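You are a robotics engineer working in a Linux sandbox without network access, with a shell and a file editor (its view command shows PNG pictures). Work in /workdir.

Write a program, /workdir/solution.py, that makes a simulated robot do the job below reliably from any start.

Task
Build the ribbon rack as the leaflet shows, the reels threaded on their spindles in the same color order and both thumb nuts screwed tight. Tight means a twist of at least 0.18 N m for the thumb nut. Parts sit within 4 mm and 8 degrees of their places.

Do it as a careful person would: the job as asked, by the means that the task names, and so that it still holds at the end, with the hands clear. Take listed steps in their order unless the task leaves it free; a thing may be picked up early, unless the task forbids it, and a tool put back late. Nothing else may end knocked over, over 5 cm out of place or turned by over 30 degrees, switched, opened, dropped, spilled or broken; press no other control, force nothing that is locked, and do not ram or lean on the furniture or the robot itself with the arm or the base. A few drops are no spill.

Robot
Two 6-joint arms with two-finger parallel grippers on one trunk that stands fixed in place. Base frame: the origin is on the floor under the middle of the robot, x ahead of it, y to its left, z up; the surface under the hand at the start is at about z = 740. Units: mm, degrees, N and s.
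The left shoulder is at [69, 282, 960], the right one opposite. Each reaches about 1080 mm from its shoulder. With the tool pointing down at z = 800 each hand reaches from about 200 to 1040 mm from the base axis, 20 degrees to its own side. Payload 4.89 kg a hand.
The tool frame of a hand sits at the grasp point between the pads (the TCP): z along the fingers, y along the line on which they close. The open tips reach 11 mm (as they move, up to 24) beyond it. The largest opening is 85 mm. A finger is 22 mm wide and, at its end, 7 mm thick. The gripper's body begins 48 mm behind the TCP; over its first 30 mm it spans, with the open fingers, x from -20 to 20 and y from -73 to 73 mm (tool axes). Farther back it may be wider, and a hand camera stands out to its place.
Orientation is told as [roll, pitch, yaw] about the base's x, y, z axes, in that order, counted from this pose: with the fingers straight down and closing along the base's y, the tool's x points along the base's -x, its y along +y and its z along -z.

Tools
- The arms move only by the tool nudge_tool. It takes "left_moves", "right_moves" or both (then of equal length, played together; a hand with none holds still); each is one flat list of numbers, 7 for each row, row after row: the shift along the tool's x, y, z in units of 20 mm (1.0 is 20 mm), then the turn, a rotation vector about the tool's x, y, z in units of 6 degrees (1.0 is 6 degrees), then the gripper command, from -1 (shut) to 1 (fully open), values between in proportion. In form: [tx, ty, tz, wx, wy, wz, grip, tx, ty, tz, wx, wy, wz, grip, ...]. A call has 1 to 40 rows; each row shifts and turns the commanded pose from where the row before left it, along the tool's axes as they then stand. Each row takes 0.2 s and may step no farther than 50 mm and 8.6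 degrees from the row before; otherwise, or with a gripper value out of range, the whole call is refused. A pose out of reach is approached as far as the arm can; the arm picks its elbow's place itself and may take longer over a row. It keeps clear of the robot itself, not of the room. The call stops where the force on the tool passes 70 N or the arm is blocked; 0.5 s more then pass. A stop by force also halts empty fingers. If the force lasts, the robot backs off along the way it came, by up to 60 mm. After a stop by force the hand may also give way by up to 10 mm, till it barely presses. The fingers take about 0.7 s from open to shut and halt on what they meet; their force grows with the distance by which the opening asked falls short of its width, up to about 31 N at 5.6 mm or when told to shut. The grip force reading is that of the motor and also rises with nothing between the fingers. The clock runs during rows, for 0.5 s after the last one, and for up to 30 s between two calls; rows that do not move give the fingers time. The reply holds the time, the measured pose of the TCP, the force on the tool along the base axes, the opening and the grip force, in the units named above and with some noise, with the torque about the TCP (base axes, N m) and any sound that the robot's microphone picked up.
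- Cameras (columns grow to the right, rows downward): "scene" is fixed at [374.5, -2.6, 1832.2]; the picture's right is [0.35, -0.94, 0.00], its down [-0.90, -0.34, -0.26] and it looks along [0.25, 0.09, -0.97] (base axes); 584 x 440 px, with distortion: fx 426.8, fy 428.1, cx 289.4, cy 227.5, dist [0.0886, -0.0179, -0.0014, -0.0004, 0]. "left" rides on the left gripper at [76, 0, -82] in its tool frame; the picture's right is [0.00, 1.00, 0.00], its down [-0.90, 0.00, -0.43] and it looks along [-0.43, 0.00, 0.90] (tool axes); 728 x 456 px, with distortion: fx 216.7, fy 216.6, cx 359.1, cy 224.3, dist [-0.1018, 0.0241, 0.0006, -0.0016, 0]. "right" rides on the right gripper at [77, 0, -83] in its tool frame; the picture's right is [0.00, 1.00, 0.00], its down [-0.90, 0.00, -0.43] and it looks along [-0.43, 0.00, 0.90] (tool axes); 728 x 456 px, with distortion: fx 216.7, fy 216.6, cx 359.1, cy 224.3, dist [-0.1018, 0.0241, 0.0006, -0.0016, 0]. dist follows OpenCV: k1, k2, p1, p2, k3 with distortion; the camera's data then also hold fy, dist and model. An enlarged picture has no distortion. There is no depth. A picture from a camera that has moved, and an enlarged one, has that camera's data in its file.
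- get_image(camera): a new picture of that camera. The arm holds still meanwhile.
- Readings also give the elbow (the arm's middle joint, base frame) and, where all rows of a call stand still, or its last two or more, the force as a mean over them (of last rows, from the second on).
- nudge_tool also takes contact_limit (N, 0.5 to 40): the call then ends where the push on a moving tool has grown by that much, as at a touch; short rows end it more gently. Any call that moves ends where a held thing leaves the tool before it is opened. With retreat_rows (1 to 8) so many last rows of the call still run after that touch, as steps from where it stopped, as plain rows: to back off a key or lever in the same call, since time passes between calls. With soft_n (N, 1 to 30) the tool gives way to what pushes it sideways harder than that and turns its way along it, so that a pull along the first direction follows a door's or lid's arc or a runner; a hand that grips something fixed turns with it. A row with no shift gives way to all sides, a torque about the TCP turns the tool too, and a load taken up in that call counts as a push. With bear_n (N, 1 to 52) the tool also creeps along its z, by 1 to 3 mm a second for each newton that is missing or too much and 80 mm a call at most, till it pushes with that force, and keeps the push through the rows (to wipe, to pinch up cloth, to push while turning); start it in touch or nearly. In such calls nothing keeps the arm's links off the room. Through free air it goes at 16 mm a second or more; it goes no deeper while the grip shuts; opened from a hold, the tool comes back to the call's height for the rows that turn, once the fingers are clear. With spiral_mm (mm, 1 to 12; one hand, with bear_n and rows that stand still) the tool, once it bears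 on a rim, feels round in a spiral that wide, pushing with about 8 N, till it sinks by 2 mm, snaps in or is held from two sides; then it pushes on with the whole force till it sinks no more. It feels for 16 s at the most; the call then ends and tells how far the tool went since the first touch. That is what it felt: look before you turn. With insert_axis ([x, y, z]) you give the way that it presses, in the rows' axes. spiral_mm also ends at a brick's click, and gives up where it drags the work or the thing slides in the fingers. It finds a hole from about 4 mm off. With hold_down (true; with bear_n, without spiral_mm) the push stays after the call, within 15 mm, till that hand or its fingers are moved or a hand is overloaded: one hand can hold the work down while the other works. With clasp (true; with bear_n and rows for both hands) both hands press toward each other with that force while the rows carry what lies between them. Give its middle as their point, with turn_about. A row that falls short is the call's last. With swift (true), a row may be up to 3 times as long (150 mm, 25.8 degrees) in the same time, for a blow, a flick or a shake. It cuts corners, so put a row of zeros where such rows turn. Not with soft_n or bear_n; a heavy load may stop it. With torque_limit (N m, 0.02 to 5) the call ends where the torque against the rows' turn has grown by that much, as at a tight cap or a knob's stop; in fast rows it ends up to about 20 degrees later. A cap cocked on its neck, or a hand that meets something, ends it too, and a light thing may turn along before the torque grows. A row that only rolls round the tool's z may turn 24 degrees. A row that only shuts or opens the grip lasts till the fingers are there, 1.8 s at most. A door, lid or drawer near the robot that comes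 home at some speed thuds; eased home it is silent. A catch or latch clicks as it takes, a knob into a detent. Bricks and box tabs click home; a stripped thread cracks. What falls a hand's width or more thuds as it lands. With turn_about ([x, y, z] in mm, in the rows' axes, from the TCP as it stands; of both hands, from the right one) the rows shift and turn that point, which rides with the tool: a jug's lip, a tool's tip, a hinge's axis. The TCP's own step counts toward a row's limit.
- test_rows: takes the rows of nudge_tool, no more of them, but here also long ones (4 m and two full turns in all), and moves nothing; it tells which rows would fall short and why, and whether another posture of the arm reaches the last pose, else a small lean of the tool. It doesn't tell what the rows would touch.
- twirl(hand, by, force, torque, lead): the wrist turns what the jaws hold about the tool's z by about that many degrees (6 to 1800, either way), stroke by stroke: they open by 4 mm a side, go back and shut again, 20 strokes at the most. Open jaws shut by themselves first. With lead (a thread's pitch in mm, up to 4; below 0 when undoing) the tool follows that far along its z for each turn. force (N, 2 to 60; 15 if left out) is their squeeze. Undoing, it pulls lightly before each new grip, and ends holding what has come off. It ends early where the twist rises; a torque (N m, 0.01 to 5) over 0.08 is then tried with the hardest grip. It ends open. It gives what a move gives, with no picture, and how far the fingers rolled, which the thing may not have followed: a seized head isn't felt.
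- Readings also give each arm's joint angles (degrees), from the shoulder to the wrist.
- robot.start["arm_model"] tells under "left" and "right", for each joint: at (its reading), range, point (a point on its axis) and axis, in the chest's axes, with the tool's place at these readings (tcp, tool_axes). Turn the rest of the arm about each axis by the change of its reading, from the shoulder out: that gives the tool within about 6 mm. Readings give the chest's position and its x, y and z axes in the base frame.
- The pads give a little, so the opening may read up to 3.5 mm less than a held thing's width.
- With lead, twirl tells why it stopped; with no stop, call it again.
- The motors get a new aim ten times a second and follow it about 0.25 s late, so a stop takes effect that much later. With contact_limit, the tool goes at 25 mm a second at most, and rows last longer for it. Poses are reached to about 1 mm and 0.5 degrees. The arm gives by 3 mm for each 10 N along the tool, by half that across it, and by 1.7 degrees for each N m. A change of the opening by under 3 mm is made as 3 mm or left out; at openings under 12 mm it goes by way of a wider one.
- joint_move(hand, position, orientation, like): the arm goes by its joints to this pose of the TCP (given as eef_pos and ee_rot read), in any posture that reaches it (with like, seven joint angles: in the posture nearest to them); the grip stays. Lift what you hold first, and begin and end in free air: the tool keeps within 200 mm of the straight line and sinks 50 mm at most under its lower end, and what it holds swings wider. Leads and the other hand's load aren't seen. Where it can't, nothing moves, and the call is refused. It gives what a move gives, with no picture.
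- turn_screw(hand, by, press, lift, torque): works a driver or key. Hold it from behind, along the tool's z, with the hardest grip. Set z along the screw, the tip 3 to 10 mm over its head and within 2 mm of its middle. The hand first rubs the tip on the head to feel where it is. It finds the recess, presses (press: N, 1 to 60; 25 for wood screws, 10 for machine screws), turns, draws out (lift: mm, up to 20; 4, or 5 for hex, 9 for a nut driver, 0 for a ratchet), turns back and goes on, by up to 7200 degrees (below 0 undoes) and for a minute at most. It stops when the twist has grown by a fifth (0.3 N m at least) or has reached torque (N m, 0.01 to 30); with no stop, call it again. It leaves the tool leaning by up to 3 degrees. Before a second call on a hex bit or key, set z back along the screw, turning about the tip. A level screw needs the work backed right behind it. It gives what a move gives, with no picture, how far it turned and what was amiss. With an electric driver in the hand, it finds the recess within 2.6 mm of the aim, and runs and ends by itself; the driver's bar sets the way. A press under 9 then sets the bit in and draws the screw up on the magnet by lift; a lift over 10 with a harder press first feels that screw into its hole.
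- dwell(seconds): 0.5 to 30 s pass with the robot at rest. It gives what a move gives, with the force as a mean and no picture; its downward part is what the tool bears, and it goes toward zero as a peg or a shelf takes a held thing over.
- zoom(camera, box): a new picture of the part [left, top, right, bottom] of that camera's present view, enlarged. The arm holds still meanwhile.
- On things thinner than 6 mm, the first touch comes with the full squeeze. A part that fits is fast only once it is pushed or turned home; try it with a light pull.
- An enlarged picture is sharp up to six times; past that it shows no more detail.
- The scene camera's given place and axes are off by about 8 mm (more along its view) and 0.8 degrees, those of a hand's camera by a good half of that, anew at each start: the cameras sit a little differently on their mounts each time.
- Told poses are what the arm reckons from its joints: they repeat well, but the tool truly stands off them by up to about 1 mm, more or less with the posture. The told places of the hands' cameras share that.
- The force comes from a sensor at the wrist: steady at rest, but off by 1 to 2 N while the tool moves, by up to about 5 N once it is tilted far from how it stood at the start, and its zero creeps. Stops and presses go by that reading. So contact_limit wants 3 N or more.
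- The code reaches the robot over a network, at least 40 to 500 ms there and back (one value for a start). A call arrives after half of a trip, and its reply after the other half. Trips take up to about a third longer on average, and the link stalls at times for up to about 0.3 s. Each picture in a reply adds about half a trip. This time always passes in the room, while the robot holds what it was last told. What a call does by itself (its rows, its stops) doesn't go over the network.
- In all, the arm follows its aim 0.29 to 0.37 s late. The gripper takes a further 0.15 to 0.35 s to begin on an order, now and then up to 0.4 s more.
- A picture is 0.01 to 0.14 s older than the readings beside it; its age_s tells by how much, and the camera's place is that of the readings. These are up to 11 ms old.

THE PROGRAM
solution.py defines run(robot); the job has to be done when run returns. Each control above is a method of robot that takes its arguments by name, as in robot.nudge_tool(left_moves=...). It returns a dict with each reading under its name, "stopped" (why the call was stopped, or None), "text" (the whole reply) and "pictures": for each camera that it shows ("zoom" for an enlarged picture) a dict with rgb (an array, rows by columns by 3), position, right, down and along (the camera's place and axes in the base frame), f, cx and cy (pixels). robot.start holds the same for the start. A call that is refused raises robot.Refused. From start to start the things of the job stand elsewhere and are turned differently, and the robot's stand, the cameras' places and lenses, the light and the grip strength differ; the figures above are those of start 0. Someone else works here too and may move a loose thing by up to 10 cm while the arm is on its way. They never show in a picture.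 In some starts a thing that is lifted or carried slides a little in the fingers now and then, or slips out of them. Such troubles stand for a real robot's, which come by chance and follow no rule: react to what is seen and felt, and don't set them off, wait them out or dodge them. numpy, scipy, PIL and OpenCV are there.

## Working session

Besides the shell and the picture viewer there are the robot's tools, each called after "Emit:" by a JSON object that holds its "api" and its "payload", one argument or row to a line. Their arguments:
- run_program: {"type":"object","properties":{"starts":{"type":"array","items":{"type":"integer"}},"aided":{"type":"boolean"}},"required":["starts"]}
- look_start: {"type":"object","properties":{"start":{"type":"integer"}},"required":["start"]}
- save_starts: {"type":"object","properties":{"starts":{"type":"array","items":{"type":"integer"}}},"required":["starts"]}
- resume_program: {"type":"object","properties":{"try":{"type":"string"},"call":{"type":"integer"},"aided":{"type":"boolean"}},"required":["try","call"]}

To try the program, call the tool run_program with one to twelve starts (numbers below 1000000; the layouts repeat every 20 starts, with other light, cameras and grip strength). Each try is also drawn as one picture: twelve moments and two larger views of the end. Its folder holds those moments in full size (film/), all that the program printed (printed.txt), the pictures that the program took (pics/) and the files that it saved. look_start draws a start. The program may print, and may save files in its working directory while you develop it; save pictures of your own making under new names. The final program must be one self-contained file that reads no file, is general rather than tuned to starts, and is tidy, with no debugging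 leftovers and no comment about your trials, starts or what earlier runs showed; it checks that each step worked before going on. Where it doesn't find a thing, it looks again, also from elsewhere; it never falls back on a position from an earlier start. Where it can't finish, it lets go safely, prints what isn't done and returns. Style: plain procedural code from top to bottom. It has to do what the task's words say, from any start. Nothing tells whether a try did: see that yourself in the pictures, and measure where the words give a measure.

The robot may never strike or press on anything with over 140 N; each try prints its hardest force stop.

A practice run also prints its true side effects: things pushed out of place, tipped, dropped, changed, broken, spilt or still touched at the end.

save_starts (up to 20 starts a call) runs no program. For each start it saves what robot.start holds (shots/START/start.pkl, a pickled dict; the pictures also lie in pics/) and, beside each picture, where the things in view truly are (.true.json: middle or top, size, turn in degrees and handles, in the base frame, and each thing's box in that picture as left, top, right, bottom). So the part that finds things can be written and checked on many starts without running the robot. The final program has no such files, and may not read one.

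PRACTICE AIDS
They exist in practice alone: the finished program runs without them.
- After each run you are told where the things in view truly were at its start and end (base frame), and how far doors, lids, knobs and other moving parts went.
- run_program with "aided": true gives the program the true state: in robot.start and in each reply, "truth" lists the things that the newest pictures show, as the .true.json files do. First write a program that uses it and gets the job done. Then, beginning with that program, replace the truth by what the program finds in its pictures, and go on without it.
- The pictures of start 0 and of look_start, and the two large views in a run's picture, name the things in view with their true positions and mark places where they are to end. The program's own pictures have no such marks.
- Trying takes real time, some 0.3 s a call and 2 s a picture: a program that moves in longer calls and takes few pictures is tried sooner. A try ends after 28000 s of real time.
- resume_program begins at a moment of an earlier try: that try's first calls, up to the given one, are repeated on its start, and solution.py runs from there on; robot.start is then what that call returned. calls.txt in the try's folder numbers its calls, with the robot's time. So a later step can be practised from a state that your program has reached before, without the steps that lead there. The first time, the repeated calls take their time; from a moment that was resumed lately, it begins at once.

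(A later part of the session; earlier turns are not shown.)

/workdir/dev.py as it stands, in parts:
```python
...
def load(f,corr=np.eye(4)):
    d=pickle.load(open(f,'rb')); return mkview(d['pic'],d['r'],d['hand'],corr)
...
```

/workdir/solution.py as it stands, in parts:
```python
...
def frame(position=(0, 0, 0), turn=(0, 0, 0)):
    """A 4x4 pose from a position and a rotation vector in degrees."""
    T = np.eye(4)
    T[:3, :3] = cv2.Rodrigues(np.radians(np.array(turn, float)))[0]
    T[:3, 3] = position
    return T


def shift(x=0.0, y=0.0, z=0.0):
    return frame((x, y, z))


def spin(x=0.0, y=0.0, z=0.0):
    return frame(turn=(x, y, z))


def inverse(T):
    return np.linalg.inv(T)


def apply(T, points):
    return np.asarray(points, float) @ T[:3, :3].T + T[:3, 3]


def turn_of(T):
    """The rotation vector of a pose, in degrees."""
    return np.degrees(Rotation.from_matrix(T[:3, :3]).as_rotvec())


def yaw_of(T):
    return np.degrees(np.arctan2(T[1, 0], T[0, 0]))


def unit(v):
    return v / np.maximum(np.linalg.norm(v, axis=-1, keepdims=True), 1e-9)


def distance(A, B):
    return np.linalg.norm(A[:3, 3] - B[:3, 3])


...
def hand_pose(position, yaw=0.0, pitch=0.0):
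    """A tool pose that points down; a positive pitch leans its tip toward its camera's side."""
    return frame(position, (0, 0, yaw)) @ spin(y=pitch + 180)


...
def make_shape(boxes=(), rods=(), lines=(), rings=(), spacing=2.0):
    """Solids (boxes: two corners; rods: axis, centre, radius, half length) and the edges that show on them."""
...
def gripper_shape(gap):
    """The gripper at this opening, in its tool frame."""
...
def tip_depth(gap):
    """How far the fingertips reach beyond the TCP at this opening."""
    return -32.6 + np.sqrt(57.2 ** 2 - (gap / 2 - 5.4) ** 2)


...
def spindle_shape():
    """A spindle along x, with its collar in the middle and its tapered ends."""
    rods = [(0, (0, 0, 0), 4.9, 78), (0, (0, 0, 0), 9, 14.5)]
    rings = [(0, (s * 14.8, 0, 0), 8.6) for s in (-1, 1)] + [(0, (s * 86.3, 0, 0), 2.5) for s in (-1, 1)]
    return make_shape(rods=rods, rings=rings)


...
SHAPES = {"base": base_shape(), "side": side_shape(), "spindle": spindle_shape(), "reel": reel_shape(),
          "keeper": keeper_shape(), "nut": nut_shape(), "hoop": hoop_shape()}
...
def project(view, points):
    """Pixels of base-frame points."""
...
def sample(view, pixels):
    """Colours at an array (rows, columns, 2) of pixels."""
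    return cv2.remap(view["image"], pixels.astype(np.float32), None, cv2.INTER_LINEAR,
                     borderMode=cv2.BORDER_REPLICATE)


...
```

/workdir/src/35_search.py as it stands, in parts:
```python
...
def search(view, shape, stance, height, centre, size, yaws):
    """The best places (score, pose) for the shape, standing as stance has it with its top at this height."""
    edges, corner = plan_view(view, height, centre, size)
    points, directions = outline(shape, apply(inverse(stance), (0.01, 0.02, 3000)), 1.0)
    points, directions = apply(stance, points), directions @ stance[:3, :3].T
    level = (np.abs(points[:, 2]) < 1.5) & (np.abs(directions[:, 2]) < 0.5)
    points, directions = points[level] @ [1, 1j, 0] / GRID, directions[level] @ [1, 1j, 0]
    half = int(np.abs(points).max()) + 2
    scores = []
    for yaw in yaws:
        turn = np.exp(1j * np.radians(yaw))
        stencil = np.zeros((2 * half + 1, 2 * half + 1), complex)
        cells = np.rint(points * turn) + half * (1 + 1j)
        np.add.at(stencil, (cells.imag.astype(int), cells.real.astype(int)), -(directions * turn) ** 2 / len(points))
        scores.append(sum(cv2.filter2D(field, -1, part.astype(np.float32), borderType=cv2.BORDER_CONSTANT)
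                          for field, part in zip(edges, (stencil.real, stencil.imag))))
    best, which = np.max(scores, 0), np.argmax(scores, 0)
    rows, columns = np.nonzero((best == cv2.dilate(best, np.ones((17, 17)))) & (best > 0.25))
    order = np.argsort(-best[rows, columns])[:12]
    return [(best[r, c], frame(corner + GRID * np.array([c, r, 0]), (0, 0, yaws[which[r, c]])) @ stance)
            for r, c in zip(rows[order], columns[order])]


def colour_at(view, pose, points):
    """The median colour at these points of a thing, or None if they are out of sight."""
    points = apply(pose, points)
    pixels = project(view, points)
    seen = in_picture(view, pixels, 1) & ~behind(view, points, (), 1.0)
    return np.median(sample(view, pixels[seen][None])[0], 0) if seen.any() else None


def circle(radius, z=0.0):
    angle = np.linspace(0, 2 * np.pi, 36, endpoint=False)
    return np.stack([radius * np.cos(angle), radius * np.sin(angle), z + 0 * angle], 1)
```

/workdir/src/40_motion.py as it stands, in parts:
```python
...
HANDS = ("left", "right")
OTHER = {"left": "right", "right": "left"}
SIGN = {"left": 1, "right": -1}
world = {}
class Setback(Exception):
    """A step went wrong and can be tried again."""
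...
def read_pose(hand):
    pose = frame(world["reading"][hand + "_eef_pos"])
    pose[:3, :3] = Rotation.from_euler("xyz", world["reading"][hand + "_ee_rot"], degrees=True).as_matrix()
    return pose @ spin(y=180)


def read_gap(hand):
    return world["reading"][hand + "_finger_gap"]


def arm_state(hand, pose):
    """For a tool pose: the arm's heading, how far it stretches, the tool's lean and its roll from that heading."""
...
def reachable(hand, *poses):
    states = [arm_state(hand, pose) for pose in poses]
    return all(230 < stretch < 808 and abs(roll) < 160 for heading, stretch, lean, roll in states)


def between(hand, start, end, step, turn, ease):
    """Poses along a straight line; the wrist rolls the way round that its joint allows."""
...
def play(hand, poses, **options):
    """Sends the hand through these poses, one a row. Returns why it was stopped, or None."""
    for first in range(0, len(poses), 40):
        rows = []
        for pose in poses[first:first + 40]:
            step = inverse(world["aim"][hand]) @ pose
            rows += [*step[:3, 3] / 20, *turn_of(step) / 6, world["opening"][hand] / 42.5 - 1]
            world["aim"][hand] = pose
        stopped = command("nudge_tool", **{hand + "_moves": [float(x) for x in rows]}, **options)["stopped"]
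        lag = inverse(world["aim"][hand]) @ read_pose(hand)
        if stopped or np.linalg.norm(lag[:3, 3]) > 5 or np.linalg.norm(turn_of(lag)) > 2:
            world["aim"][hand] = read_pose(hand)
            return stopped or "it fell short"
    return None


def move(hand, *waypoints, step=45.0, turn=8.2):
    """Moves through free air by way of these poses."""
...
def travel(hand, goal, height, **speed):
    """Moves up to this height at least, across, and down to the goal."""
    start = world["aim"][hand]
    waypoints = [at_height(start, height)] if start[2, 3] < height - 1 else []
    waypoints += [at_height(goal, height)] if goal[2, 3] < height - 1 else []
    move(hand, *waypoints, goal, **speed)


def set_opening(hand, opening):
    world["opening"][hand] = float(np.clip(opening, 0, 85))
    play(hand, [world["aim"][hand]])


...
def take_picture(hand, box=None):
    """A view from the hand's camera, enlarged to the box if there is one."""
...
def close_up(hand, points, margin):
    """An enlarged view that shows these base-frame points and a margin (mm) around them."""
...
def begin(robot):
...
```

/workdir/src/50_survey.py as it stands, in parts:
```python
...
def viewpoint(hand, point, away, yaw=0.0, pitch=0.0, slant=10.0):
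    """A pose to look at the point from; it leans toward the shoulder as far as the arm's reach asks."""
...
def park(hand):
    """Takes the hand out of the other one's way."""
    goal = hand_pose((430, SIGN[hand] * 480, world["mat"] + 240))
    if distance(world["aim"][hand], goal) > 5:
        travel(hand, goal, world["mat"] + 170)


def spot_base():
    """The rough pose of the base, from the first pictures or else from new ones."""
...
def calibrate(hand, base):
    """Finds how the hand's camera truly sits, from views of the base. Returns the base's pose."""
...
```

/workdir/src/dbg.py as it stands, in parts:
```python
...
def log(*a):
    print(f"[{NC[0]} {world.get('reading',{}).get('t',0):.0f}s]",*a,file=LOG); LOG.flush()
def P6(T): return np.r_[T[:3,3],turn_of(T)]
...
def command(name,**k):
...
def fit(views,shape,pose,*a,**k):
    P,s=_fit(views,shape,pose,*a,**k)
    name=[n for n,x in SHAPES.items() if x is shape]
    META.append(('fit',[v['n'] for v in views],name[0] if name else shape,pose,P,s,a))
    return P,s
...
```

```bash
cd /workdir; sed -i 's/SIGN\[hand\] \* 480, world\["mat"\] + 240/SIGN[hand] * 390, world["mat"] + 240/' src/50_survey.py
sed -i 's/order = np.argsort(-best\[rows, columns\])\[:12\]/order = np.argsort(-best[rows, columns])[:80]/' src/35_search.py
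cat > src/25_design.py <<'E'

# The leaflet: the colours on each spindle from left to right, the back one first.
COLOUR_ORDER = (("blue", "purple", "pink", "black"), ("red", "orange", "yellow", "green"))

# Each ribbon's red, green and blue as shares of its reel's white.
RIBBONS = {"blue": (0.36, 0.56, 0.93), "purple": (0.62, 0.40, 0.85), "pink": (0.98, 0.73, 0.88),
           "black": (0.30, 0.30, 0.33), "red": (0.90, 0.30, 0.33), "orange": (0.98, 0.68, 0.33),
           "yellow": (0.98, 0.90, 0.40), "green": (0.36, 0.75, 0.46)}

# Places in the base's frame, and the spindles' places in a side's frame.
SIDE_PLACES = (shift(13.5, -69, 58), shift(13.5, 69, 58))
HOOP_PLACE = frame((-72.5, 0, 36), (0, 0, 90))
SPINDLE_SEATS = ((35.8, 0, -19), (-35.8, 0, -19))

# How a part is gripped: its width, the opening that goes round it, how far below its origin the tips go.
GRIPS = {"side": (16, 30, 32), "spindle": (18, 30, 12), "reel": (56, 67, 18), "keeper": (16, 25, 7.5),
         "nut": (26, 35, 7), "hoop": (6, 20, 8)}

# How a part may stand or lie: its attitude, its top's height over the mat, the turns to try,
# and how unsure its shifts and turns are then.
STANCES = {
    "reel": [(np.eye(4), 22, [0], (3, 3, 4, 8, 8, 0))],
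    "side": [(np.eye(4), 72, range(-12, 13, 3), (3, 3, 2, 1, 1, 2))],
    "spindle": [(np.eye(4), 17, range(-12, 13, 2), (3, 3, 2, 0, 1, 2))],
    "hoop": [(np.eye(4), 50, range(78, 103, 3), (3, 3, 2, 3, 1, 2))],
    "keeper": [(np.eye(4), 16, range(0, 180, 4), (3, 3, 4, 3, 4, 2)),
               (shift(z=-8) @ spin(x=90), 12, range(0, 360, 4), (3, 4, 3, 3, 2, 4))],
    "nut": [(np.eye(4), 10, [0], (3, 3, 4, 6, 6, 0))],
}

# The holders that the sides, the spindles and the hoop come in, in these parts' frames.
HOLDERS = {"side": make_shape([((-42, -15, -72), (42, 15, -59))]),
           "spindle": make_shape([((s * 49, -14, -17), (s * 61, 14, 3)) for s in (-1, 1)]),
           "hoop": make_shape([((-63, -11, -50), (63, 11, -33))])}
E
cat >> src/50_survey.py <<'E'


def gap_to(shape, pose, points):
    """The distance from the nearest of the points to the shape's solids (below zero inside)."""
    points = apply(inverse(pose), points)
    beyond = [np.maximum(low - points, points - high) for low, high in shape["boxes"]]
    for axis, centre, radius, half in shape["rods"]:
        offset = points - centre
        beyond.append(np.stack([np.linalg.norm(np.delete(offset, axis, 1), axis=1) - radius,
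                                np.abs(offset[:, axis]) - half], 1))
    return min((np.linalg.norm(np.maximum(b, 0), axis=1) + np.minimum(b.max(1), 0)).min() for b in beyond)


def core_points(shape):
    """A few points well inside the shape's solids."""
    points = [low + k * (high - low) for low, high in shape["boxes"] for k in (0.3, 0.5, 0.7)]
    return np.array(points + [centre + k * half * np.eye(3)[axis]
                              for axis, centre, _, half in shape["rods"] for k in (-0.5, 0, 0.5)])


def hull_points(shape):
    """The corners of boxes round the shape's solids."""
    boxes = list(shape["boxes"])
    for axis, centre, radius, half in shape["rods"]:
        size = np.where(np.arange(3) == axis, half, radius)
        boxes.append((centre - size, centre + size))
    return np.array([np.where(corner, low, high) for low, high in boxes for corner in np.ndindex(2, 2, 2)])


def rack_parts():
    """Shapes and poses of the base and of what is built onto it."""
    return [(SHAPES[kind], world["base"] @ place) for kind, place in [("base", np.eye(4))] + world["built"]]


def held_parts():
    """Shapes and poses of what the hands hold."""
    return [(part["shape"], read_pose(hand) @ part["grip"]) for hand, part in world["held"].items() if part]


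def ribbon_misfit(view, pose):
    """How far a reel's ring is from each ribbon colour, with its own white as the measure."""
    white, ring = colour_at(view, pose, circle(10.5)), colour_at(view, pose, circle(20))
    if white is None or ring is None:
        return None
    share = np.log((ring + 2) / (white + 2))
    errors = {name: share - np.log(colour) for name, colour in RIBBONS.items()}
    return {name: np.linalg.norm(error - 0.7 * error.mean()) for name, error in errors.items()}


def looks_like(kind, view, pose):
    """Whether the colours at this pose suit such a part."""
    along = np.linspace(-1, 1, 15)[:, None] * [1, 0, 0]
    probes = {"reel": (circle(10.5), circle(20)), "nut": (circle(8), circle(0.8)),
              "side": (25 * along + (0, 5, 0), 25 * along - (0, 5, 0)), "spindle": (45 * along[[0, 1, 2, -3, -2, -1]], 10 * along),
              "hoop": (38 * along + (0, 1.7, 0), 38 * along - (0, 1.7, 0)),
              "keeper": (45 * along + apply(inverse(pose), pose[:3, 3] + (0, 0, 0)) - (0, 0, 3 * (pose[2, 2] < 0.5)),) * 2}
    first, second = (colour_at(view, pose, points) for points in probes[kind])
    if first is None or second is None:
        return False
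    warm = [np.log((colour[0] + 5) / (colour[2] + 5)) - world["warmth"][view["hand"]] for colour in (first, second)]
    if kind == "reel":
        return first.min() > 1.1 * second.min()
    if kind == "nut":
        return first.sum() > 1.1 * second.sum() or warm[0] > 0.7
    if kind == "spindle":
        return first[1] > 1.15 * second[1] and warm[1] > 0.25
    if kind == "keeper":
        return warm[0] > 0.15 and first[0] > 1.03 * first[1]
    return max(warm) > (0.55 if kind == "hoop" else 0.15)


def detect(view, kind, centre, size):
    """The things of this kind that the view shows within the square around the centre, the surest first."""
    shape, found = SHAPES[kind], []
    rack = rack_parts()
    for stance, height, yaws, spread in STANCES[kind]:
        hits = search(view, shape, stance, world["mat"] + height, centre, size, yaws)
        hits = [(score, pose) for score, pose in hits if score > 0.45 and looks_like(kind, view, pose)
                and all(gap_to(*part, apply(pose, core_points(shape))) > -2 for part in rack)]
        for score, pose in hits[:8 if kind == "reel" else 5]:
            sight = unit(pose[:3, 3] - view["pose"][:3, 3])
            poses = [frame(sight * sink / -sight[2]) @ pose for sink in (0, 7)]
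            pose, share = max((fit([view], shape, pose, spread, 4, rack) for pose in poses), key=lambda r: r[1])
            if share > 0.5:
                slant = np.hypot(*sight[:2])
                found.append({"kind": kind, "pose": pose, "spread": spread, "share": share,
                              "score": (score + 2 * share) / 3 - 0.1 * slant,
                              "misfit": ribbon_misfit(view, pose) if kind == "reel" else None})
    return sorted(found, key=lambda thing: -thing["score"])


def overlap(thing, other):
    return any(gap_to(SHAPES[a["kind"]], a["pose"], apply(b["pose"], core_points(SHAPES[b["kind"]]))) < 2
               for a, b in ((thing, other), (other, thing)))


def remember(found):
    """Adds things to those that lie about; of two in one place, the surer one stays."""
    kept = []
    for thing in sorted(world["things"] + found, key=lambda thing: -thing["score"] - 0.1 * (thing["kind"] == "reel")):
        if thing["score"] > 0.5 and not any(overlap(thing, other) for other in kept):
            kept.append(thing)
    world["things"] = kept


def survey(hand, spots, kinds):
    """Looks down on these spots (in the base's frame) for things of these kinds."""
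    for spot in spots:
        point = world["base"][:3, 3] + (*spot, -22)
        make_room(hand, point)
        travel(hand, viewpoint(hand, point, 320, 0, 10), world["mat"] + 150)
        view = take_picture(hand)
        remember([thing for kind in kinds for thing in detect(view, kind, view["pose"][:2, 3] + (30, 0), 250)])


def make_room(hand, point):
    """Sends the other hand aside if it is near the point."""
    other = OTHER[hand]
    pose = world["aim"][other]
    short = 290 - SIGN[other] * (pose[1, 3] - point[1])
    if short > 0 and not world["held"][other]:
        park(other)
        pose = world["aim"][other]
        short = 290 - SIGN[other] * (pose[1, 3] - point[1])
    if short > 0:
        move(other, shift(y=SIGN[other] * short) @ pose, step=30)


def nearer_hand(point):
    return "left" if point[1] > world["base"][1, 3] + 60 else "right"


def likeliest(kind, colour):
    """The thing that most likely is the part asked for, or None."""
    things = [thing for thing in world["things"] if thing["kind"] == kind]
    if colour:
        things = [thing for thing in things if thing["misfit"]]
        wanted = [name for name in RIBBONS if name not in world["threaded"]]
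        costs = np.array([[thing["misfit"][name] - thing["score"] for name in wanted] for thing in things])
        pairs = zip(*linear_sum_assignment(costs.reshape(len(things), len(wanted))))
        things = [things[i] for i, j in pairs if wanted[j] == colour
                  and things[i]["misfit"][colour] < min(things[i]["misfit"][name] for name in wanted) + 0.15]
    return max(things, key=lambda thing: thing["score"], default=None)


def forget(thing):
    world["things"] = [other for other in world["things"] if other is not thing]


def examine(hand, thing):
    """A close look at a thing. Returns the thing as it is now and the view, or None if it is not there."""
    kind, point = thing["kind"], thing["pose"][:3, 3]
    hull = apply(thing["pose"], hull_points(SHAPES[kind]))
    make_room(hand, point)
    yaw = arm_state(hand, hand_pose(point))[0]
    away = 130 + 0.5 * np.ptp(hull, axis=0).max()
    travel(hand, viewpoint(hand, point, away, yaw, 12, 5), world["mat"] + 135)
    view = close_up(hand, hull, 14)
    forget(thing)
    found = [other for other in detect(view, kind, point, 25 + 0.5 * np.ptp(hull, axis=0).max())
             if distance(other["pose"], thing["pose"]) < 20 and other["share"] > 0.6]
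    if not found:
        remember(detect(take_picture(hand), kind, point, 170))
        return None
    world["things"] = [other for other in world["things"] if not overlap(other, found[0])] + found[:1]
    return found[0], view


def locate(kind, colour=None, choose_hand=lambda thing: "left"):
    """Finds a part and looks at it closely. Returns the hand that looked, the thing and the view."""
    rounds = list(SEARCH_ROUNDS)
    for _ in range(16):
        thing = likeliest(kind, colour)
        if thing:
            hand = choose_hand(thing)
            seen = examine(hand, thing)
            if seen and (not colour or likeliest(kind, colour) is seen[0]):
                return (hand, *seen)
        elif rounds:
            for spot in rounds.pop(0):
                hand = "right" if world["held"]["left"] else nearer_hand(world["base"][:3, 3] + (*spot, 0))
                survey(hand, [spot], [kind])
        else:
            break
    raise Setback(f"no {colour + ' ' if colour else ''}{kind} was found")


def find_base(hand, yaw=0.0):
    """Measures the base anew, from above, with whatever the hand holds."""
    shape = SHAPES["base"]
    corners = [a for a, b in shape["lines"][:4]]
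    for attempt in range(3):
        base = world["base"]
        point = apply(base, (-10, 0, 0))
        make_room(hand, point)
        pose = viewpoint(hand, point, 265, yaw_of(base) + yaw, 0, 2 if world["held"][hand] else 10)
        travel(hand, pose, world["mat"] + 185, step=30 if world["held"][hand] else 45)
        view = close_up(hand, apply(base, corners), 12)
        blockers = rack_parts()[1:] + held_parts()
        base, share = fit([view], shape, base, (2, 2, 0.7, 0, 0, 0.7), 5, blockers)
        if share > 0.72:
            world["base"] = base
            return view
        hits = search(take_picture(hand), shape, np.eye(4), base[2, 3], base[:2, 3], 290,
                      yaw_of(base) + np.arange(-60, 61, 2))
        if hits:
            world["base"] = hits[0][1]
    raise Setback("the base cannot be made out")
E
cat >> src/25_design.py <<'E'

# Where to look for parts, from the base's middle; each round is tried when those before it showed nothing.
SEARCH_ROUNDS = ([(-90, -400), (-90, -200), (-90, 0), (-90, 200), (-90, 380)],
                 [(130, -400), (130, -220), (90, 0), (90, 300)],
                 [(-190, -380), (-190, -120), (-190, 120), (-190, 380), (0, 520)])
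E
cat > src/60_handling.py <<'E'


# ---------------------------------------------------------------- picking and placing

def gripper_points(gap):
    """Points on the outside of the gripper and its camera."""
    camera = make_shape([((55, -24, -115), (102, 24, -68))])
    tips = [(x, s * (gap / 2 + y), tip_depth(gap)) for x in (-5, 0, 5) for y in (0, 7.5) for s in (-1, 1)]
    return np.vstack([hull_points(gripper_shape(gap)), hull_points(camera), tips])


def clearance(pose, gap, spared):
    """How much room the open gripper has at this pose, from all but the thing that it is to take."""
    points = apply(pose, gripper_points(gap))
    parts = [(SHAPES[thing["kind"]], thing["pose"]) for thing in world["things"]
             if thing is not spared and thing["score"] > 0.65] + world["holders"] + rack_parts()
    return min([gap_to(*part, points) for part in parts if distance(part[1], pose) < 260], default=99)


def grip_pose(kind, yaw, pitch):
    """The tool's pose in the frame of a part that it grips."""
    width, _, depth = GRIPS[kind]
    corner = tip_depth(width) * np.cos(np.radians(pitch)) + 11 * np.sin(np.radians(abs(pitch)))
    if kind == "reel":
        return hand_pose((0, 0, corner - depth), yaw, pitch)
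    return hand_pose((0, 0, -depth), yaw, pitch) @ shift(z=-tip_depth(width))


def over_mat(view, pose, gap):
    """The share of the fingertips' footprint that shows the mat's colour."""
    tips = [(x, s * (gap / 2 + y), tip_depth(gap)) for x in (-11, 0, 11) for y in (-2, 4, 9) for s in (-1, 1)]
    points = apply(pose, tips) * [1, 1, 0] + [0, 0, world["mat"]]
    colours = sample(view, project(view, points)[None])[0] + 5
    return np.mean(np.log(colours[:, 0] / colours[:, 2]) < world["warmth"][view["hand"]] + 0.2)


def choose_grip(hand, thing, view, grips, places):
    """Of the grips (cost, pose in the thing's frame), the one with the most room that reaches all places."""
    opening = GRIPS[thing["kind"]][1]
    best = None
    for cost, grip in grips:
        pose = thing["pose"] @ grip
        if not reachable(hand, pose, shift(z=70) @ pose):
            continue
        if places and not any(reachable(hand, place @ grip, shift(z=70) @ place @ grip) for place in places):
            continue
        cost += abs(arm_state(hand, pose)[3]) / 60 - min(clearance(pose, opening, thing), 8)
        if apply(pose, gripper_points(opening))[:, 2].min() < world["mat"] + 1:
            cost += 8 * over_mat(view, pose, opening)
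        if best is None or cost < best[0]:
            best = (cost, grip)
    if best is None:
        raise Setback(f"the {thing['kind']} is out of the {hand} hand's reach")
    return best[1]


def feel(hand, goal, limit, step=4.0):
    """Moves straight to the goal, but stops at a touch. Returns how far it still is from the goal."""
    stopped = play(hand, between(hand, world["aim"][hand], goal, step, 2, ease=False), contact_limit=limit)
    return max(distance(read_pose(hand), goal), 0.01) if stopped else 0.0


def pick(hand, thing, view, grips, places=()):
    """Takes the thing that the view shows, and lifts it."""
    kind, shape = thing["kind"], SHAPES[thing["kind"]]
    width, opening, depth = GRIPS[kind]
    grip = choose_grip(hand, thing, view, grips, places)
    above = shift(z=depth + 26)
    world["opening"][hand] = 85 if kind == "reel" else opening + 20
    travel(hand, above @ thing["pose"] @ grip, world["mat"] + 135)
    near = close_up(hand, apply(thing["pose"], hull_points(shape)), 6)
    blockers = rack_parts() + world["holders"]
    pose, _ = fit([view, near], shape, thing["pose"], thing["spread"], 4, blockers)
    if fit([near], shape, pose, (0.2, 0.2, 0.2, 0, 0, 0), 1.5, blockers)[1] < 0.5:
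        raise Setback(f"the {kind} is no longer where it was")
    thing["pose"] = pose
    bias = world["aim"][hand] @ inverse(near["tool"])
    world["opening"][hand] = opening
    move(hand, shift(z=depth + 12) @ bias @ pose @ grip)
    short = feel(hand, bias @ pose @ grip, 6)
    if short > 0.3 * depth:
        raise Setback(f"the fingers met something on the way to the {kind}")
    if short:
        move(hand, shift(z=1.2) @ world["aim"][hand])
    set_opening(hand, 0)
    if not thing.get("width", width) - 4.5 < read_gap(hand) < thing.get("width", width) + 2.5:
        set_opening(hand, opening)
        raise Setback(f"the fingers missed the {kind}")
    forget(thing)
    if kind in HOLDERS and pose[2, 2] > 0.9:
        world["holders"].append((HOLDERS[kind], pose))
    world["held"][hand] = {"kind": kind, "shape": shape, "grip": inverse(grip), "gap": read_gap(hand)}
    move(hand, shift(z=30) @ world["aim"][hand], step=12)


def measure_held(hand):
    """Finds how the held part sits in the fingers now. Returns the view."""
    part = world["held"][hand]
    view = close_up(hand, apply(read_pose(hand) @ part["grip"], hull_points(part["shape"])), 4)
    loose = {"reel": (2, 0.3, 2, 1, 4, 0), "nut": (2, 0.3, 2, 1, 4, 0), "spindle": (2, 0.3, 1.5, 0, 3, 0.3),
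             "hoop": (2, 0.3, 2, 3, 3, 0.3)}.get(part["kind"], (2, 0.3, 2, 0.3, 3, 0.3))
    blockers = [other for other in held_parts() if other[0] is not part["shape"]]
    for reach, wider in ((3, 1), (9, 3)):
        pose, share = fit([view], part["shape"], view["tool"] @ part["grip"], np.multiply(loose, wider), reach, blockers)
        if share > 0.6:
            part["grip"] = inverse(view["tool"]) @ pose
            return view
    raise Setback(f"the {part['kind']} cannot be made out in the fingers")


def line_up(hand, target, tolerance):
    """Brings the held part to the target pose, by what the camera shows."""
    part = world["held"][hand]
    move(hand, target @ inverse(part["grip"]), step=20)
    for _ in range(4):
        pose = measure_held(hand)["tool"] @ part["grip"]
        hull = hull_points(part["shape"])
        error = apply(target, hull) - apply(pose, hull)
        if np.abs(error[:, :2]).max() < tolerance and np.abs(error[:, 2]).max() < 1.2:
            break
        goal = target @ inverse(pose) @ world["aim"][hand]
        move(hand, shift(z=3) @ goal, goal, step=10)
    return pose


def lower(hand, pose, seat, limit=5.0):
    """Lowers the held part from its pose till it rests. Returns how far over the seat it came to rest."""
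    start = read_pose(hand)[2, 3]
    drop = pose[2, 3] - seat[2, 3]
    feel(hand, shift(z=-drop - 2.5) @ world["aim"][hand], limit, 1.3)
    return drop - (start - read_pose(hand)[2, 3])


def let_go(hand, rise=45.0):
    """Opens the fingers round the held part and draws them straight back."""
    kind = world["held"][hand]["kind"]
    world["held"][hand] = None
    set_opening(hand, GRIPS[kind][1])
    move(hand, world["aim"][hand] @ shift(z=-rise), step=15)


def insert(hand, seat, hover, tolerance=0.5):
    """Lowers the held part into its seat from so high above it, and tries again where it catches."""
    for attempt in range(3):
        pose = line_up(hand, shift(z=hover) @ seat, tolerance)
        high = lower(hand, pose, seat)
        if high < 2:
            return
        move(hand, shift(z=hover - high + 2) @ world["aim"][hand], step=10)
    raise Setback(f"the {world['held'][hand]['kind']} does not go home")


def carry(hand, target):
    """Carries the held part over the rack to above the target."""
    part = world["held"][hand]
    hang = -apply(world["aim"][hand] @ part["grip"], hull_points(part["shape"]))[:, 2].min() + world["aim"][hand][2, 3]
    make_room(hand, target[:3, 3])
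    travel(hand, target @ inverse(part["grip"]), world["mat"] + 112 + max(hang, 25), step=30)


def facing(hand, place, turns):
    """Of a place's equal attitudes (turns), the one that suits the hand with the part as it is held."""
    grip = inverse(world["held"][hand]["grip"])
    options = [place @ turn for turn in turns]
    options = [pose for pose in options if reachable(hand, pose @ grip, shift(z=50) @ pose @ grip)]
    if not options:
        raise Setback(f"the {hand} hand does not reach the place")
    return min(options, key=lambda pose: abs(arm_state(hand, pose @ grip)[3]))
E
cat > src/70_steps.py <<'E'


# ---------------------------------------------------------------- the leaflet's steps

EITHER_WAY = (np.eye(4), spin(z=180))


def bar_grips(kind):
    """Grips across the middle of a long part, the upright ones first."""
    return [(abs(pitch) / 3, grip_pose(kind, yaw, pitch)) for yaw in (0, 180) for pitch in (0, -8, 8, -16, 16, -24, 24)]


def fetch_bar(kind, place):
    """Has the left hand hold a long part in a way that lets it reach the place."""
    if not world["held"]["left"]:
        _, thing, view = locate(kind)
        pick("left", thing, view, bar_grips(kind), [world["base"] @ place @ turn for turn in EITHER_WAY])


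def check_part(hand, kind, place, spread, extra=()):
    """Looks at a part in the rack. Returns its pose in the base's frame."""
    pose = world["base"] @ place
    shape = SHAPES[kind]
    outward = np.sign(place[1, 3]) if abs(place[1, 3]) > 20 else 0
    views = []
    for yaw, pitch, across in ((0, 5, 50 * outward), (0, -20, -25 * outward)):
        look = viewpoint(hand, pose[:3, 3], 165, yaw_of(world["base"]) + yaw, pitch, 0 if world["held"][hand] else 8)
        look = frame(world["base"][:3, 1] * across) @ look
        travel(hand, look, world["mat"] + 140, step=30)
        views.append(close_up(hand, apply(pose, hull_points(shape)), 8))
    blockers = [part for part in rack_parts() if distance(part[1], pose) > 3] + held_parts() + list(extra)
    pose, share = fit(views, shape, pose, spread, 4, blockers)
    if share < 0.6:
        raise Setback(f"the {kind} is not seen in its place")
    return inverse(world["base"]) @ pose


def fit_side(index):
    place = SIDE_PLACES[index]
    fetch_bar("side", place)
    find_base("left")
    seat = facing("left", world["base"] @ place, EITHER_WAY)
    carry("left", shift(z=30) @ seat)
    insert("left", seat, 18)
    let_go("left", 60)
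    found = check_part("left", "side", place, (1, 0.6, 2, 1, 1, 0.5))
    world["sides"].append(found)
    world["built"].append(("side", found))


def loaded_shape(reels):
    """A spindle with reels hanging on it; reels lists the x of their middles."""
    shape = spindle_shape()
    extra = make_shape(rods=[(0, (x, 0, -1.1), 27.2, 11) for x in reels],
                       rings=[(0, (x + s * 10.5, 0, -1.1), 28) for x in reels for s in (-1, 1)])
    return dict(shape, rods=shape["rods"] + extra["rods"], rings=shape["rings"] + extra["rings"])


def thread_reel(colour, end, outer):
    """Threads a reel onto this end (1 or -1) of the spindle in the left hand."""
    spindle = world["held"]["left"]
    if not world["held"]["right"]:
        _, thing, view = locate("reel", colour, lambda thing: "right")
        grips = [((15 - pitch) / 8, grip_pose("reel", yaw, pitch)) for yaw in range(0, 360, 15) for pitch in (15, 7, 0, -10)]
        pick("right", thing, view, grips)
        reel = world["held"]["right"]
        reel["grip"] = reel["grip"] @ spin(z=yaw_of(inverse(reel["grip"]) @ spin(y=180)))
    reel = world["held"]["right"]
    pitch = np.degrees(np.arcsin(-inverse(reel["grip"])[0, 2]))
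    station = frame(world["base"][:3, 3] + (-110, 50, 173 - 4 * pitch), (0, 0, 60))
    level = station @ spin(z=0 if end < 0 else 180)
    outward = spin(y=-90)
    travel("right", station @ outward @ shift(z=165) @ inverse(reel["grip"]), station[2, 3] - 10, step=30)
    move("left", level @ inverse(spindle["grip"]), step=25, turn=7)
    pose = line_up("left", level, 1.5)
    axis = pose @ inverse(level) @ station @ outward
    move("right", axis @ shift(z=120) @ inverse(reel["grip"]), step=20)
    now = measure_held("right")["tool"] @ reel["grip"]
    bias = world["aim"]["right"] @ inverse(now @ inverse(reel["grip"]))
    goal = [bias @ axis @ shift(z=z) @ inverse(reel["grip"]) for z in (113, 95, 59.3 if outer else 43)]
    move("right", goal[0], step=10)
    if feel("right", goal[1], 4, 2) or feel("right", goal[2], 7, 4) > 1.5:
        move("right", goal[0], step=10)
        raise Setback(f"the {colour} reel does not go onto the spindle")
    world["held"]["right"] = None
    set_opening("right", 72)
    world["threaded"].append(colour)
    spindle["reels"] = [x for x in spindle["reels"] if x * end < 0] + [end * x for x in ((26, 48) if outer else (32,))]
    spindle["shape"] = loaded_shape(spindle["reels"])
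    move("right", axis @ shift(z=150) @ inverse(reel["grip"]), step=20)
    view = close_up("right", axis[:3, 3] + 50 * axis[:3, 2], 40)
    fit([view], SHAPES["reel"], axis @ shift(-1.1, 0, 59 if outer else 43), (1, 1, 3, 2, 2, 0), 4)
    move("right", hand_pose(axis[:3, 3] + 190 * axis[:3, 2] + (0, -60, 10), 0))


def fit_spindle(index):
    left_outer, left_inner, right_inner, right_outer = COLOUR_ORDER[index]
    if not world["held"]["left"]:
        _, thing, view = locate("spindle")
        pick("left", thing, view, [(0, grip_pose("spindle", yaw, 0)) for yaw in (0, 180)])
        spindle = world["held"]["left"]
        spindle["grip"] = spindle["grip"] @ spin(z=yaw_of(inverse(spindle["grip"]) @ spin(y=180)))
        spindle["reels"] = []
        carry("left", frame(world["base"][:3, 3] + (-110, 250, 113), (0, 0, 0)))
    for colour, end, outer in ((left_inner, 1, False), (left_outer, 1, True), (right_inner, -1, False), (right_outer, -1, True)):
        if colour not in world["threaded"]:
            thread_reel(colour, end, outer)
    find_base("left", 90)
    right, left = (apply(world["base"] @ side, SPINDLE_SEATS[index]) for side in world["sides"])
    place = frame((left + right) / 2, (0, 0, np.degrees(np.arctan2(*(left - right)[1::-1]))))
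    grip = inverse(world["held"]["left"]["grip"])
    seat = next((place @ spin(x=lean) for lean in range(0, -40, -4)
                 if reachable("left", shift(z=60) @ place @ spin(x=lean) @ grip)), place)
    carry("left", shift(z=60) @ seat)
    insert("left", seat, 53, 0.7)
    reels = world["held"]["left"]["reels"]
    let_go("left", 70)
    place = inverse(world["base"]) @ place
    world["built"] += [("spindle", place)] + [("reel", place @ shift(x + 11, 0, -1.1) @ spin(y=90)) for x in reels]


def fit_keeper(index):
    place = world["sides"][index] @ shift(z=8)
    fetch_bar("keeper", place)
    find_base("left")
    world["sides"][index] = check_part("left", "side", world["sides"][index], (1, 0.6, 1, 1, 0.5, 0.5))
    place = world["sides"][index] @ shift(z=8)
    seat = facing("left", world["base"] @ place, EITHER_WAY)
    carry("left", shift(z=32) @ seat)
    insert("left", seat, 23)
    let_go("left")
    world["built"].append(("keeper", check_part("left", "keeper", place, (1, 1, 2, 2, 2, 1))))


def fit_nut(index):
    place = world["sides"][index] @ shift(z=18)
    stud = hand_pose(apply(world["base"] @ place, (0, 0, 60)))

    def nut_hand(thing):
        point = thing["pose"][:3, 3]
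        hands = sorted(HANDS, key=lambda hand: max(arm_state(hand, pose)[1] for pose in (stud, hand_pose(point))))
        return hands[0]

    hand = next((hand for hand in HANDS if world["held"][hand]), None)
    if not hand:
        hand, thing, view = locate("nut", None, nut_hand)
        pick(hand, thing, view, [(0, grip_pose("nut", yaw, 0)) for yaw in range(0, 360, 15)])
        nut = world["held"][hand]
        nut["grip"] = nut["grip"] @ spin(z=yaw_of(inverse(nut["grip"]) @ spin(y=180)))
    find_base(hand)
    side = check_part(hand, "side", world["sides"][index], (1, 0.6, 1, 1, 0.5, 0.5))
    place = side @ shift(z=18)
    seat = world["base"] @ place
    carry(hand, shift(z=26) @ seat)
    pose = line_up(hand, shift(z=15) @ seat, 0.4)
    high = lower(hand, pose, shift(z=8) @ seat, 3)
    world["held"][hand] = None
    for _ in range(4):
        reply = command("twirl", hand=hand, by=1800, torque=0.25, lead=1.0)
        if "twist" in reply["text"]:
            break
    world["aim"][hand] = read_pose(hand)
    world["opening"][hand] = read_gap(hand)
    move(hand, shift(z=45) @ world["aim"][hand], step=15)
    world["built"].append(("nut", check_part(hand, "nut", place, (1, 1, 3, 2, 2, 0))))


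def fit_hoop():
    fetch_bar("hoop", HOOP_PLACE)
    find_base("left")
    seat = facing("left", world["base"] @ HOOP_PLACE, EITHER_WAY)
    carry("left", shift(z=30) @ seat)
    insert("left", seat, 18)
    let_go("left")
    world["built"].append(("hoop", check_part("left", "hoop", HOOP_PLACE, (1, 1, 3, 3, 2, 1))))


def prepare():
    """Finds the base, calibrates both cameras on it and surveys the table."""
    base = spot_base()
    for hand in ("right", "left"):
        park(OTHER[hand])
        world["base"] = base = calibrate(hand, base)
        world["mat"] = base[2, 3] - 22
        view = take_picture(hand)
        colour = colour_at(view, base, np.vstack([circle(150, -22), circle(135, -22)]))
        world["warmth"][hand] = np.log((colour[0] + 5) / (colour[2] + 5))
        spots = [spot for spot in SEARCH_ROUNDS[0] if (spot[1] > 0) == (hand == "left")]
        survey(hand, spots[::-1] if hand == "right" else spots, STANCES)
E
cat > src/90_run.py <<'E'


def run(robot):
    begin(robot)
    world.update(mat=748.0, things=[], holders=[], built=[], sides=[], threaded=[], warmth={},
                 held={hand: None for hand in HANDS})
    steps = [(prepare,), (fit_side, 0), (fit_side, 1), (fit_spindle, 0), (fit_spindle, 1),
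             (fit_keeper, 0), (fit_keeper, 1), (fit_nut, 0), (fit_nut, 1), (fit_hoop,)]
    steps = resume(steps)
    for step, *arguments in steps:
        checkpoint(step, arguments)
        step(*arguments)
    for hand in HANDS:
        park(hand)
E
cat >> src/dbg.py <<'E'
RESUME=None; STOP=None
def resume(steps):
    a=0
    if RESUME:
        d,a=RESUME; w=pickle.load(open(f'/workdir/{d}/ck{a}.pkl','rb')); NC[0]=w.pop('NC'); w['reading']=world['reading']; world.update(w)
    CK[0]=a
    return steps[a:STOP]
CK=[0]
def checkpoint(step,args):
    log('=== step',CK[0],step.__name__,args)
    pickle.dump(dict({k:v for k,v in world.items() if k not in('robot','reading')},NC=NC[0],lens={h:dict(v,image=v['image'][:,:,:0]) for h,v in world['lens'].items()}),open(f'ck{CK[0]}.pkl','wb')); CK[0]+=1
def wrap(name,fmt):
    f=globals()[name]
    def g(*a,**k):
        r=f(*a,**k); log(name,*fmt(r,*a)); return r
    g.__name__=name; globals()[name]=g
def lastshare(): return round(float([m for m in META if m[0]=='fit'][-1][5]),2)
def th(t): return f"{t['kind']}{'/'+min(t['misfit'],key=t['misfit'].get) if t.get('misfit') else ''}@{t['pose'][0,3]:.0f},{t['pose'][1,3]:.0f},{t['pose'][2,3]:.0f} t{np.degrees(np.arccos(min(1,t['pose'][2,2]))):.0f} {t['score']:.2f}"
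wrap('calibrate',lambda r,h,b:(h,P6(world['correction'][h]),P6(r)))
wrap('prepare',lambda r:(world['warmth'],[th(t) for t in world['things']]))
wrap('examine',lambda r,h,t:(h,th(t),'->',r and (th(r[0]),round(r[0]['share'],2))))
wrap('pick',lambda r,h,t,*a:(h,th(t),P6(t['pose']),'gap',read_gap(h),'share',lastshare()))
wrap('measure_held',lambda r,h:(h,world['held'][h]['kind'],P6(spin(y=180)@world['held'][h]['grip']),lastshare()))
wrap('line_up',lambda r,h,t,*a:(h,'err',r[:3,3]-t[:3,3],turn_of(r@inverse(t))))
wrap('lower',lambda r,*a:('high',round(r,2)))
wrap('find_base',lambda r,*a:(P6(world['base']),lastshare()))
wrap('check_part',lambda r,h,k,*a:(k,P6(r),lastshare()))
E
python3 - <<'E'
s=open('/workdir/src/40_motion.py').read()
s=s.replace('''        lag = inverse(world["aim"][hand]) @ read_pose(hand)
''','''        for holder, part in world["held"].items():
            if part and read_gap(holder) < part["gap"] - 5:
                world["held"][holder] = None
                world["aim"][hand] = read_pose(hand)
                raise Setback(f"the {part['kind']} slipped out of the {holder} hand")
        lag = inverse(world["aim"][hand]) @ read_pose(hand)
''')
open('/workdir/src/40_motion.py','w').write(s)
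E
cat > build.sh <<'E'
#!/bin/bash
# build.sh ["extra python line"]: development build with debug wrappers, e.g. "RESUME=('runs/x',3);STOP=4"
cd /workdir; cat src/[0-8]*.py src/90_run.py src/dbg.py > solution.py; echo "$1" >> solution.py; python3 -m py_compile solution.py
E
./build.sh "STOP=3"
```

```text
(no output)
```

Emit:
{"api": "run_program", "payload": {
  "starts": [11]
}}

```text
start 11: the program ran to its end; ended at 121 s after 59 calls; force stops 0; side effects: none; picture: runs/007_start11/film.png
truly, at the start (base frame, mm): rack base middle [735.0, 0.0, 759.0], turned -90.0 degrees; slotted side middle [775.0, 155.0, 793.0], turned -90.0 degrees; keeper strip middle [575.0, 345.0, 756.0], turned 0.0 degrees; slotted side middle [775.0, 215.0, 793.0], turned -90.0 degrees; keeper strip middle [630.0, 345.0, 756.0], turned 0.0 degrees; spindle middle [765.0, 336.0, 765.0], turned 90.0 degrees; ribbon reel middle [896.0, -261.0, 751.0], turned -59.0 degrees; ribbon reel middle [553.0, -192.0, 759.0], turned 167.0 degrees; ribbon reel middle [597.0, -369.0, 759.0], turned 15.0 degrees; ribbon reel middle [786.0, -264.0, 759.0], turned -162.0 degrees; spindle middle [765.0, 386.0, 765.0], turned 90.0 degrees; ribbon reel middle [590.0, -65.0, 759.0], turned -156.0 degrees; ribbon reel middle [664.0, -283.0, 759.0], turned 30.0 degrees; ribbon reel middle [723.0, -165.0, 759.0], turned -5.0 degrees; ribbon reel middle [698.0, -395.0, 759.0], turned -34.0 degrees; guide hoop middle [585.0, 185.0, 774.0], turned -90.0 degrees
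truly, at the end (base frame, mm): rack base middle [735.0, 0.0, 759.0], turned -90.0 degrees; slotted side middle [748.0, -69.0, 797.0], turned -90.0 degrees; keeper strip middle [575.0, 345.0, 756.0], turned 0.0 degrees; slotted side middle [775.0, 215.0, 793.0], turned -90.0 degrees; keeper strip middle [630.0, 345.0, 756.0], turned 0.0 degrees; spindle middle [765.0, 336.0, 765.0], turned 90.0 degrees; ribbon reel middle [896.0, -261.0, 751.0], turned -59.0 degrees; ribbon reel middle [553.0, -192.0, 759.0], turned 167.0 degrees; ribbon reel middle [597.0, -369.0, 759.0], turned 15.0 degrees; ribbon reel middle [786.0, -264.0, 759.0], turned -162.0 degrees; spindle middle [765.0, 386.0, 765.0], turned 90.0 degrees; ribbon reel middle [590.0, -65.0, 759.0], turned -156.0 degrees; ribbon reel middle [664.0, -283.0, 759.0], turned 30.0 degrees; ribbon reel middle [723.0, -165.0, 759.0], turned -5.0 degrees; ribbon reel middle [698.0, -395.0, 759.0], turned -34.0 degrees; guide hoop middle [585.0, 185.0, 774.0], turned -90.0 degrees
nd = check_part("left", "side", place, (1, 0.6, 2, 1, 1, 0.5))
  File "solution.py", line 1307, in g
    r=f(*a,**k); log(name,*fmt(r,*a)); return r
  File "solution.py", line 1080, in check_part
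    travel(hand, look, world["mat"] + 140, step=30)
    ~~~~~~^^^^^^^^^^^^^^^^^^^^^^^^^^^^^^^^^^^^^^^^^
  File "solution.py", line 543, in travel
    move(hand, *waypoints, goal, **speed)
    ~~~~^^^^^^^^^^^^^^^^^^^^^^^^^^^^^^^^^
  File "solution.py", line 531, in move
    raise Setback(f"the {hand} hand did not get there: {stopped}")
<run_path>.Setback: the left hand did not get there: it fell short
```

```bash
cd /workdir; cat $(ls -d runs/* | tail -1)/log.txt | cut -c1-900
```

```text
[0 0s] === step 0 prepare []
[13 24s] calibrate right [ 2.43 -3.89 -9.15  0.03 -0.03  0.24] [735.55   0.19 769.69   0.     0.    -0.14]
[33 67s] calibrate left [ 1.75  3.06  0.21 -0.2  -0.16  0.04] [735.88   0.1  770.29   0.     0.    -0.02]
[38 78s] prepare {'right': np.float32(0.024742365), 'left': np.float32(-0.010056889)} ['reel/blue@591,-64,775 t1 0.90', 'reel/orange@554,-192,774 t1 0.88', 'nut@675,188,765 t2 0.97', 'reel/purple@664,-282,775 t1 0.87', 'reel/yellow@597,-367,774 t0 0.86', 'hoop@584,185,792 t2 0.95', 'reel/pink@722,-164,774 t4 0.82', 'reel/green@784,-263,775 t5 0.81', 'keeper@630,345,762 t5 0.89', 'nut@612,75,764 t13 0.87', 'reel/black@698,-396,773 t6 0.77', 'keeper@576,343,767 t6 0.86', 'side@775,155,820 t1 0.84', 'nut@676,192,753 t5 0.83', 'side@776,215,818 t1 0.75', 'spindle@767,335,759 t0 0.70', 'spindle@767,386,766 t0 0.67', 'reel/red@892,-260,768 t3 0.53', 'keeper@570,180,755 t86 0.54', 'keeper@664,589,757 t83 0.54']
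[38 78s] === step 1 fit_side [0]
[40 86s] examine left side@775,155,820 t1 0.84 -> ('side@777,155,819 t0 0.89', np.float64(0.9))
[44 94s]   call nudge_tool left {'contact_limit': 6} [776.7, 154.8, 810.4] F [0.2, 0.3, 0.4] M [-0.04, 0.04, 0.01] gap 30.4 | 
[46 97s] pick left side@777,155,818 t1 0.89 [776.9  155.29 818.09   0.34   0.77  -0.06] gap 16.0 share 0.88
[48 101s] find_base [735.82   0.22 770.32   0.     0.    -0.03] 0.99
[51 106s] measure_held left side [-0.08  0.43  7.98 -0.   -0.32 -0.12] 0.87
[53 108s] measure_held left side [-0.12  0.54  8.12 -0.08 -0.35 -0.11] 0.88
[55 110s] measure_held left side [-0.1   0.56  8.16 -0.11 -0.38 -0.09] 0.87
[55 110s] line_up left err [-0.24 -0.1   0.41] [ 0.26 -0.27 -0.23]
[56 115s]   call nudge_tool left {'contact_limit': 5.0} [748.8, -69.7, 818.1] F [0.2, 0.1, -0.8] M [0.0, 0.03, 0.0] gap 16.0 | 
[56 115s] lower high -1.89
[59 121s]   call nudge_tool left {} [795.3, -107.5, 906.1] F [-0.4, 0.2, -0.6] M [-0.03, -0.04, 0.01] gap 30.4 | left hand out of reach, approached as far as the arm can: row 7 (row 7: joint 3 at its end (1 is at the shoulder); short by 5.0 mm and 0.0 degrees)
[59 121s] Traceback (most recent call last):
  File "solution.py", line 1286, in run
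    try: _run(robot)
         ~~~~^^^^^^^
  File "solution.py", line 1252, in run
    step(*arguments)
    ~~~~^^^^^^^^^^^^
  File "solution.py", line 1097, in fit_side
    found = check_part("left", "side", place, (1, 0.6, 2, 1, 1, 0.5))
  File "solution.py", line 1307, in g
    r=f(*a,**k); log(name,*fmt(r,*a)); return r
  File "solution.py", line 1080, in check_part
    travel(hand, look, world["mat"] + 140, step=30)
    ~~~~~~^^^^^^^^^^^^^^^^^^^^^^^^^^^^^^^^^^^^^^^^^
  File "solution.py", line 543, in travel
    move(hand, *waypoints, goal, **speed)
    ~~~~^^^^^^^^^^^^^^^^^^^^^^^^^^^^^^^^^
  File "solution.py", line 531, in move
    raise Setback(f"the {hand} hand did not get there: {stopped}")
<run_path>.Setback: the left hand did not get there: it fell short

[59 121s] real time 80.48188829421997
```

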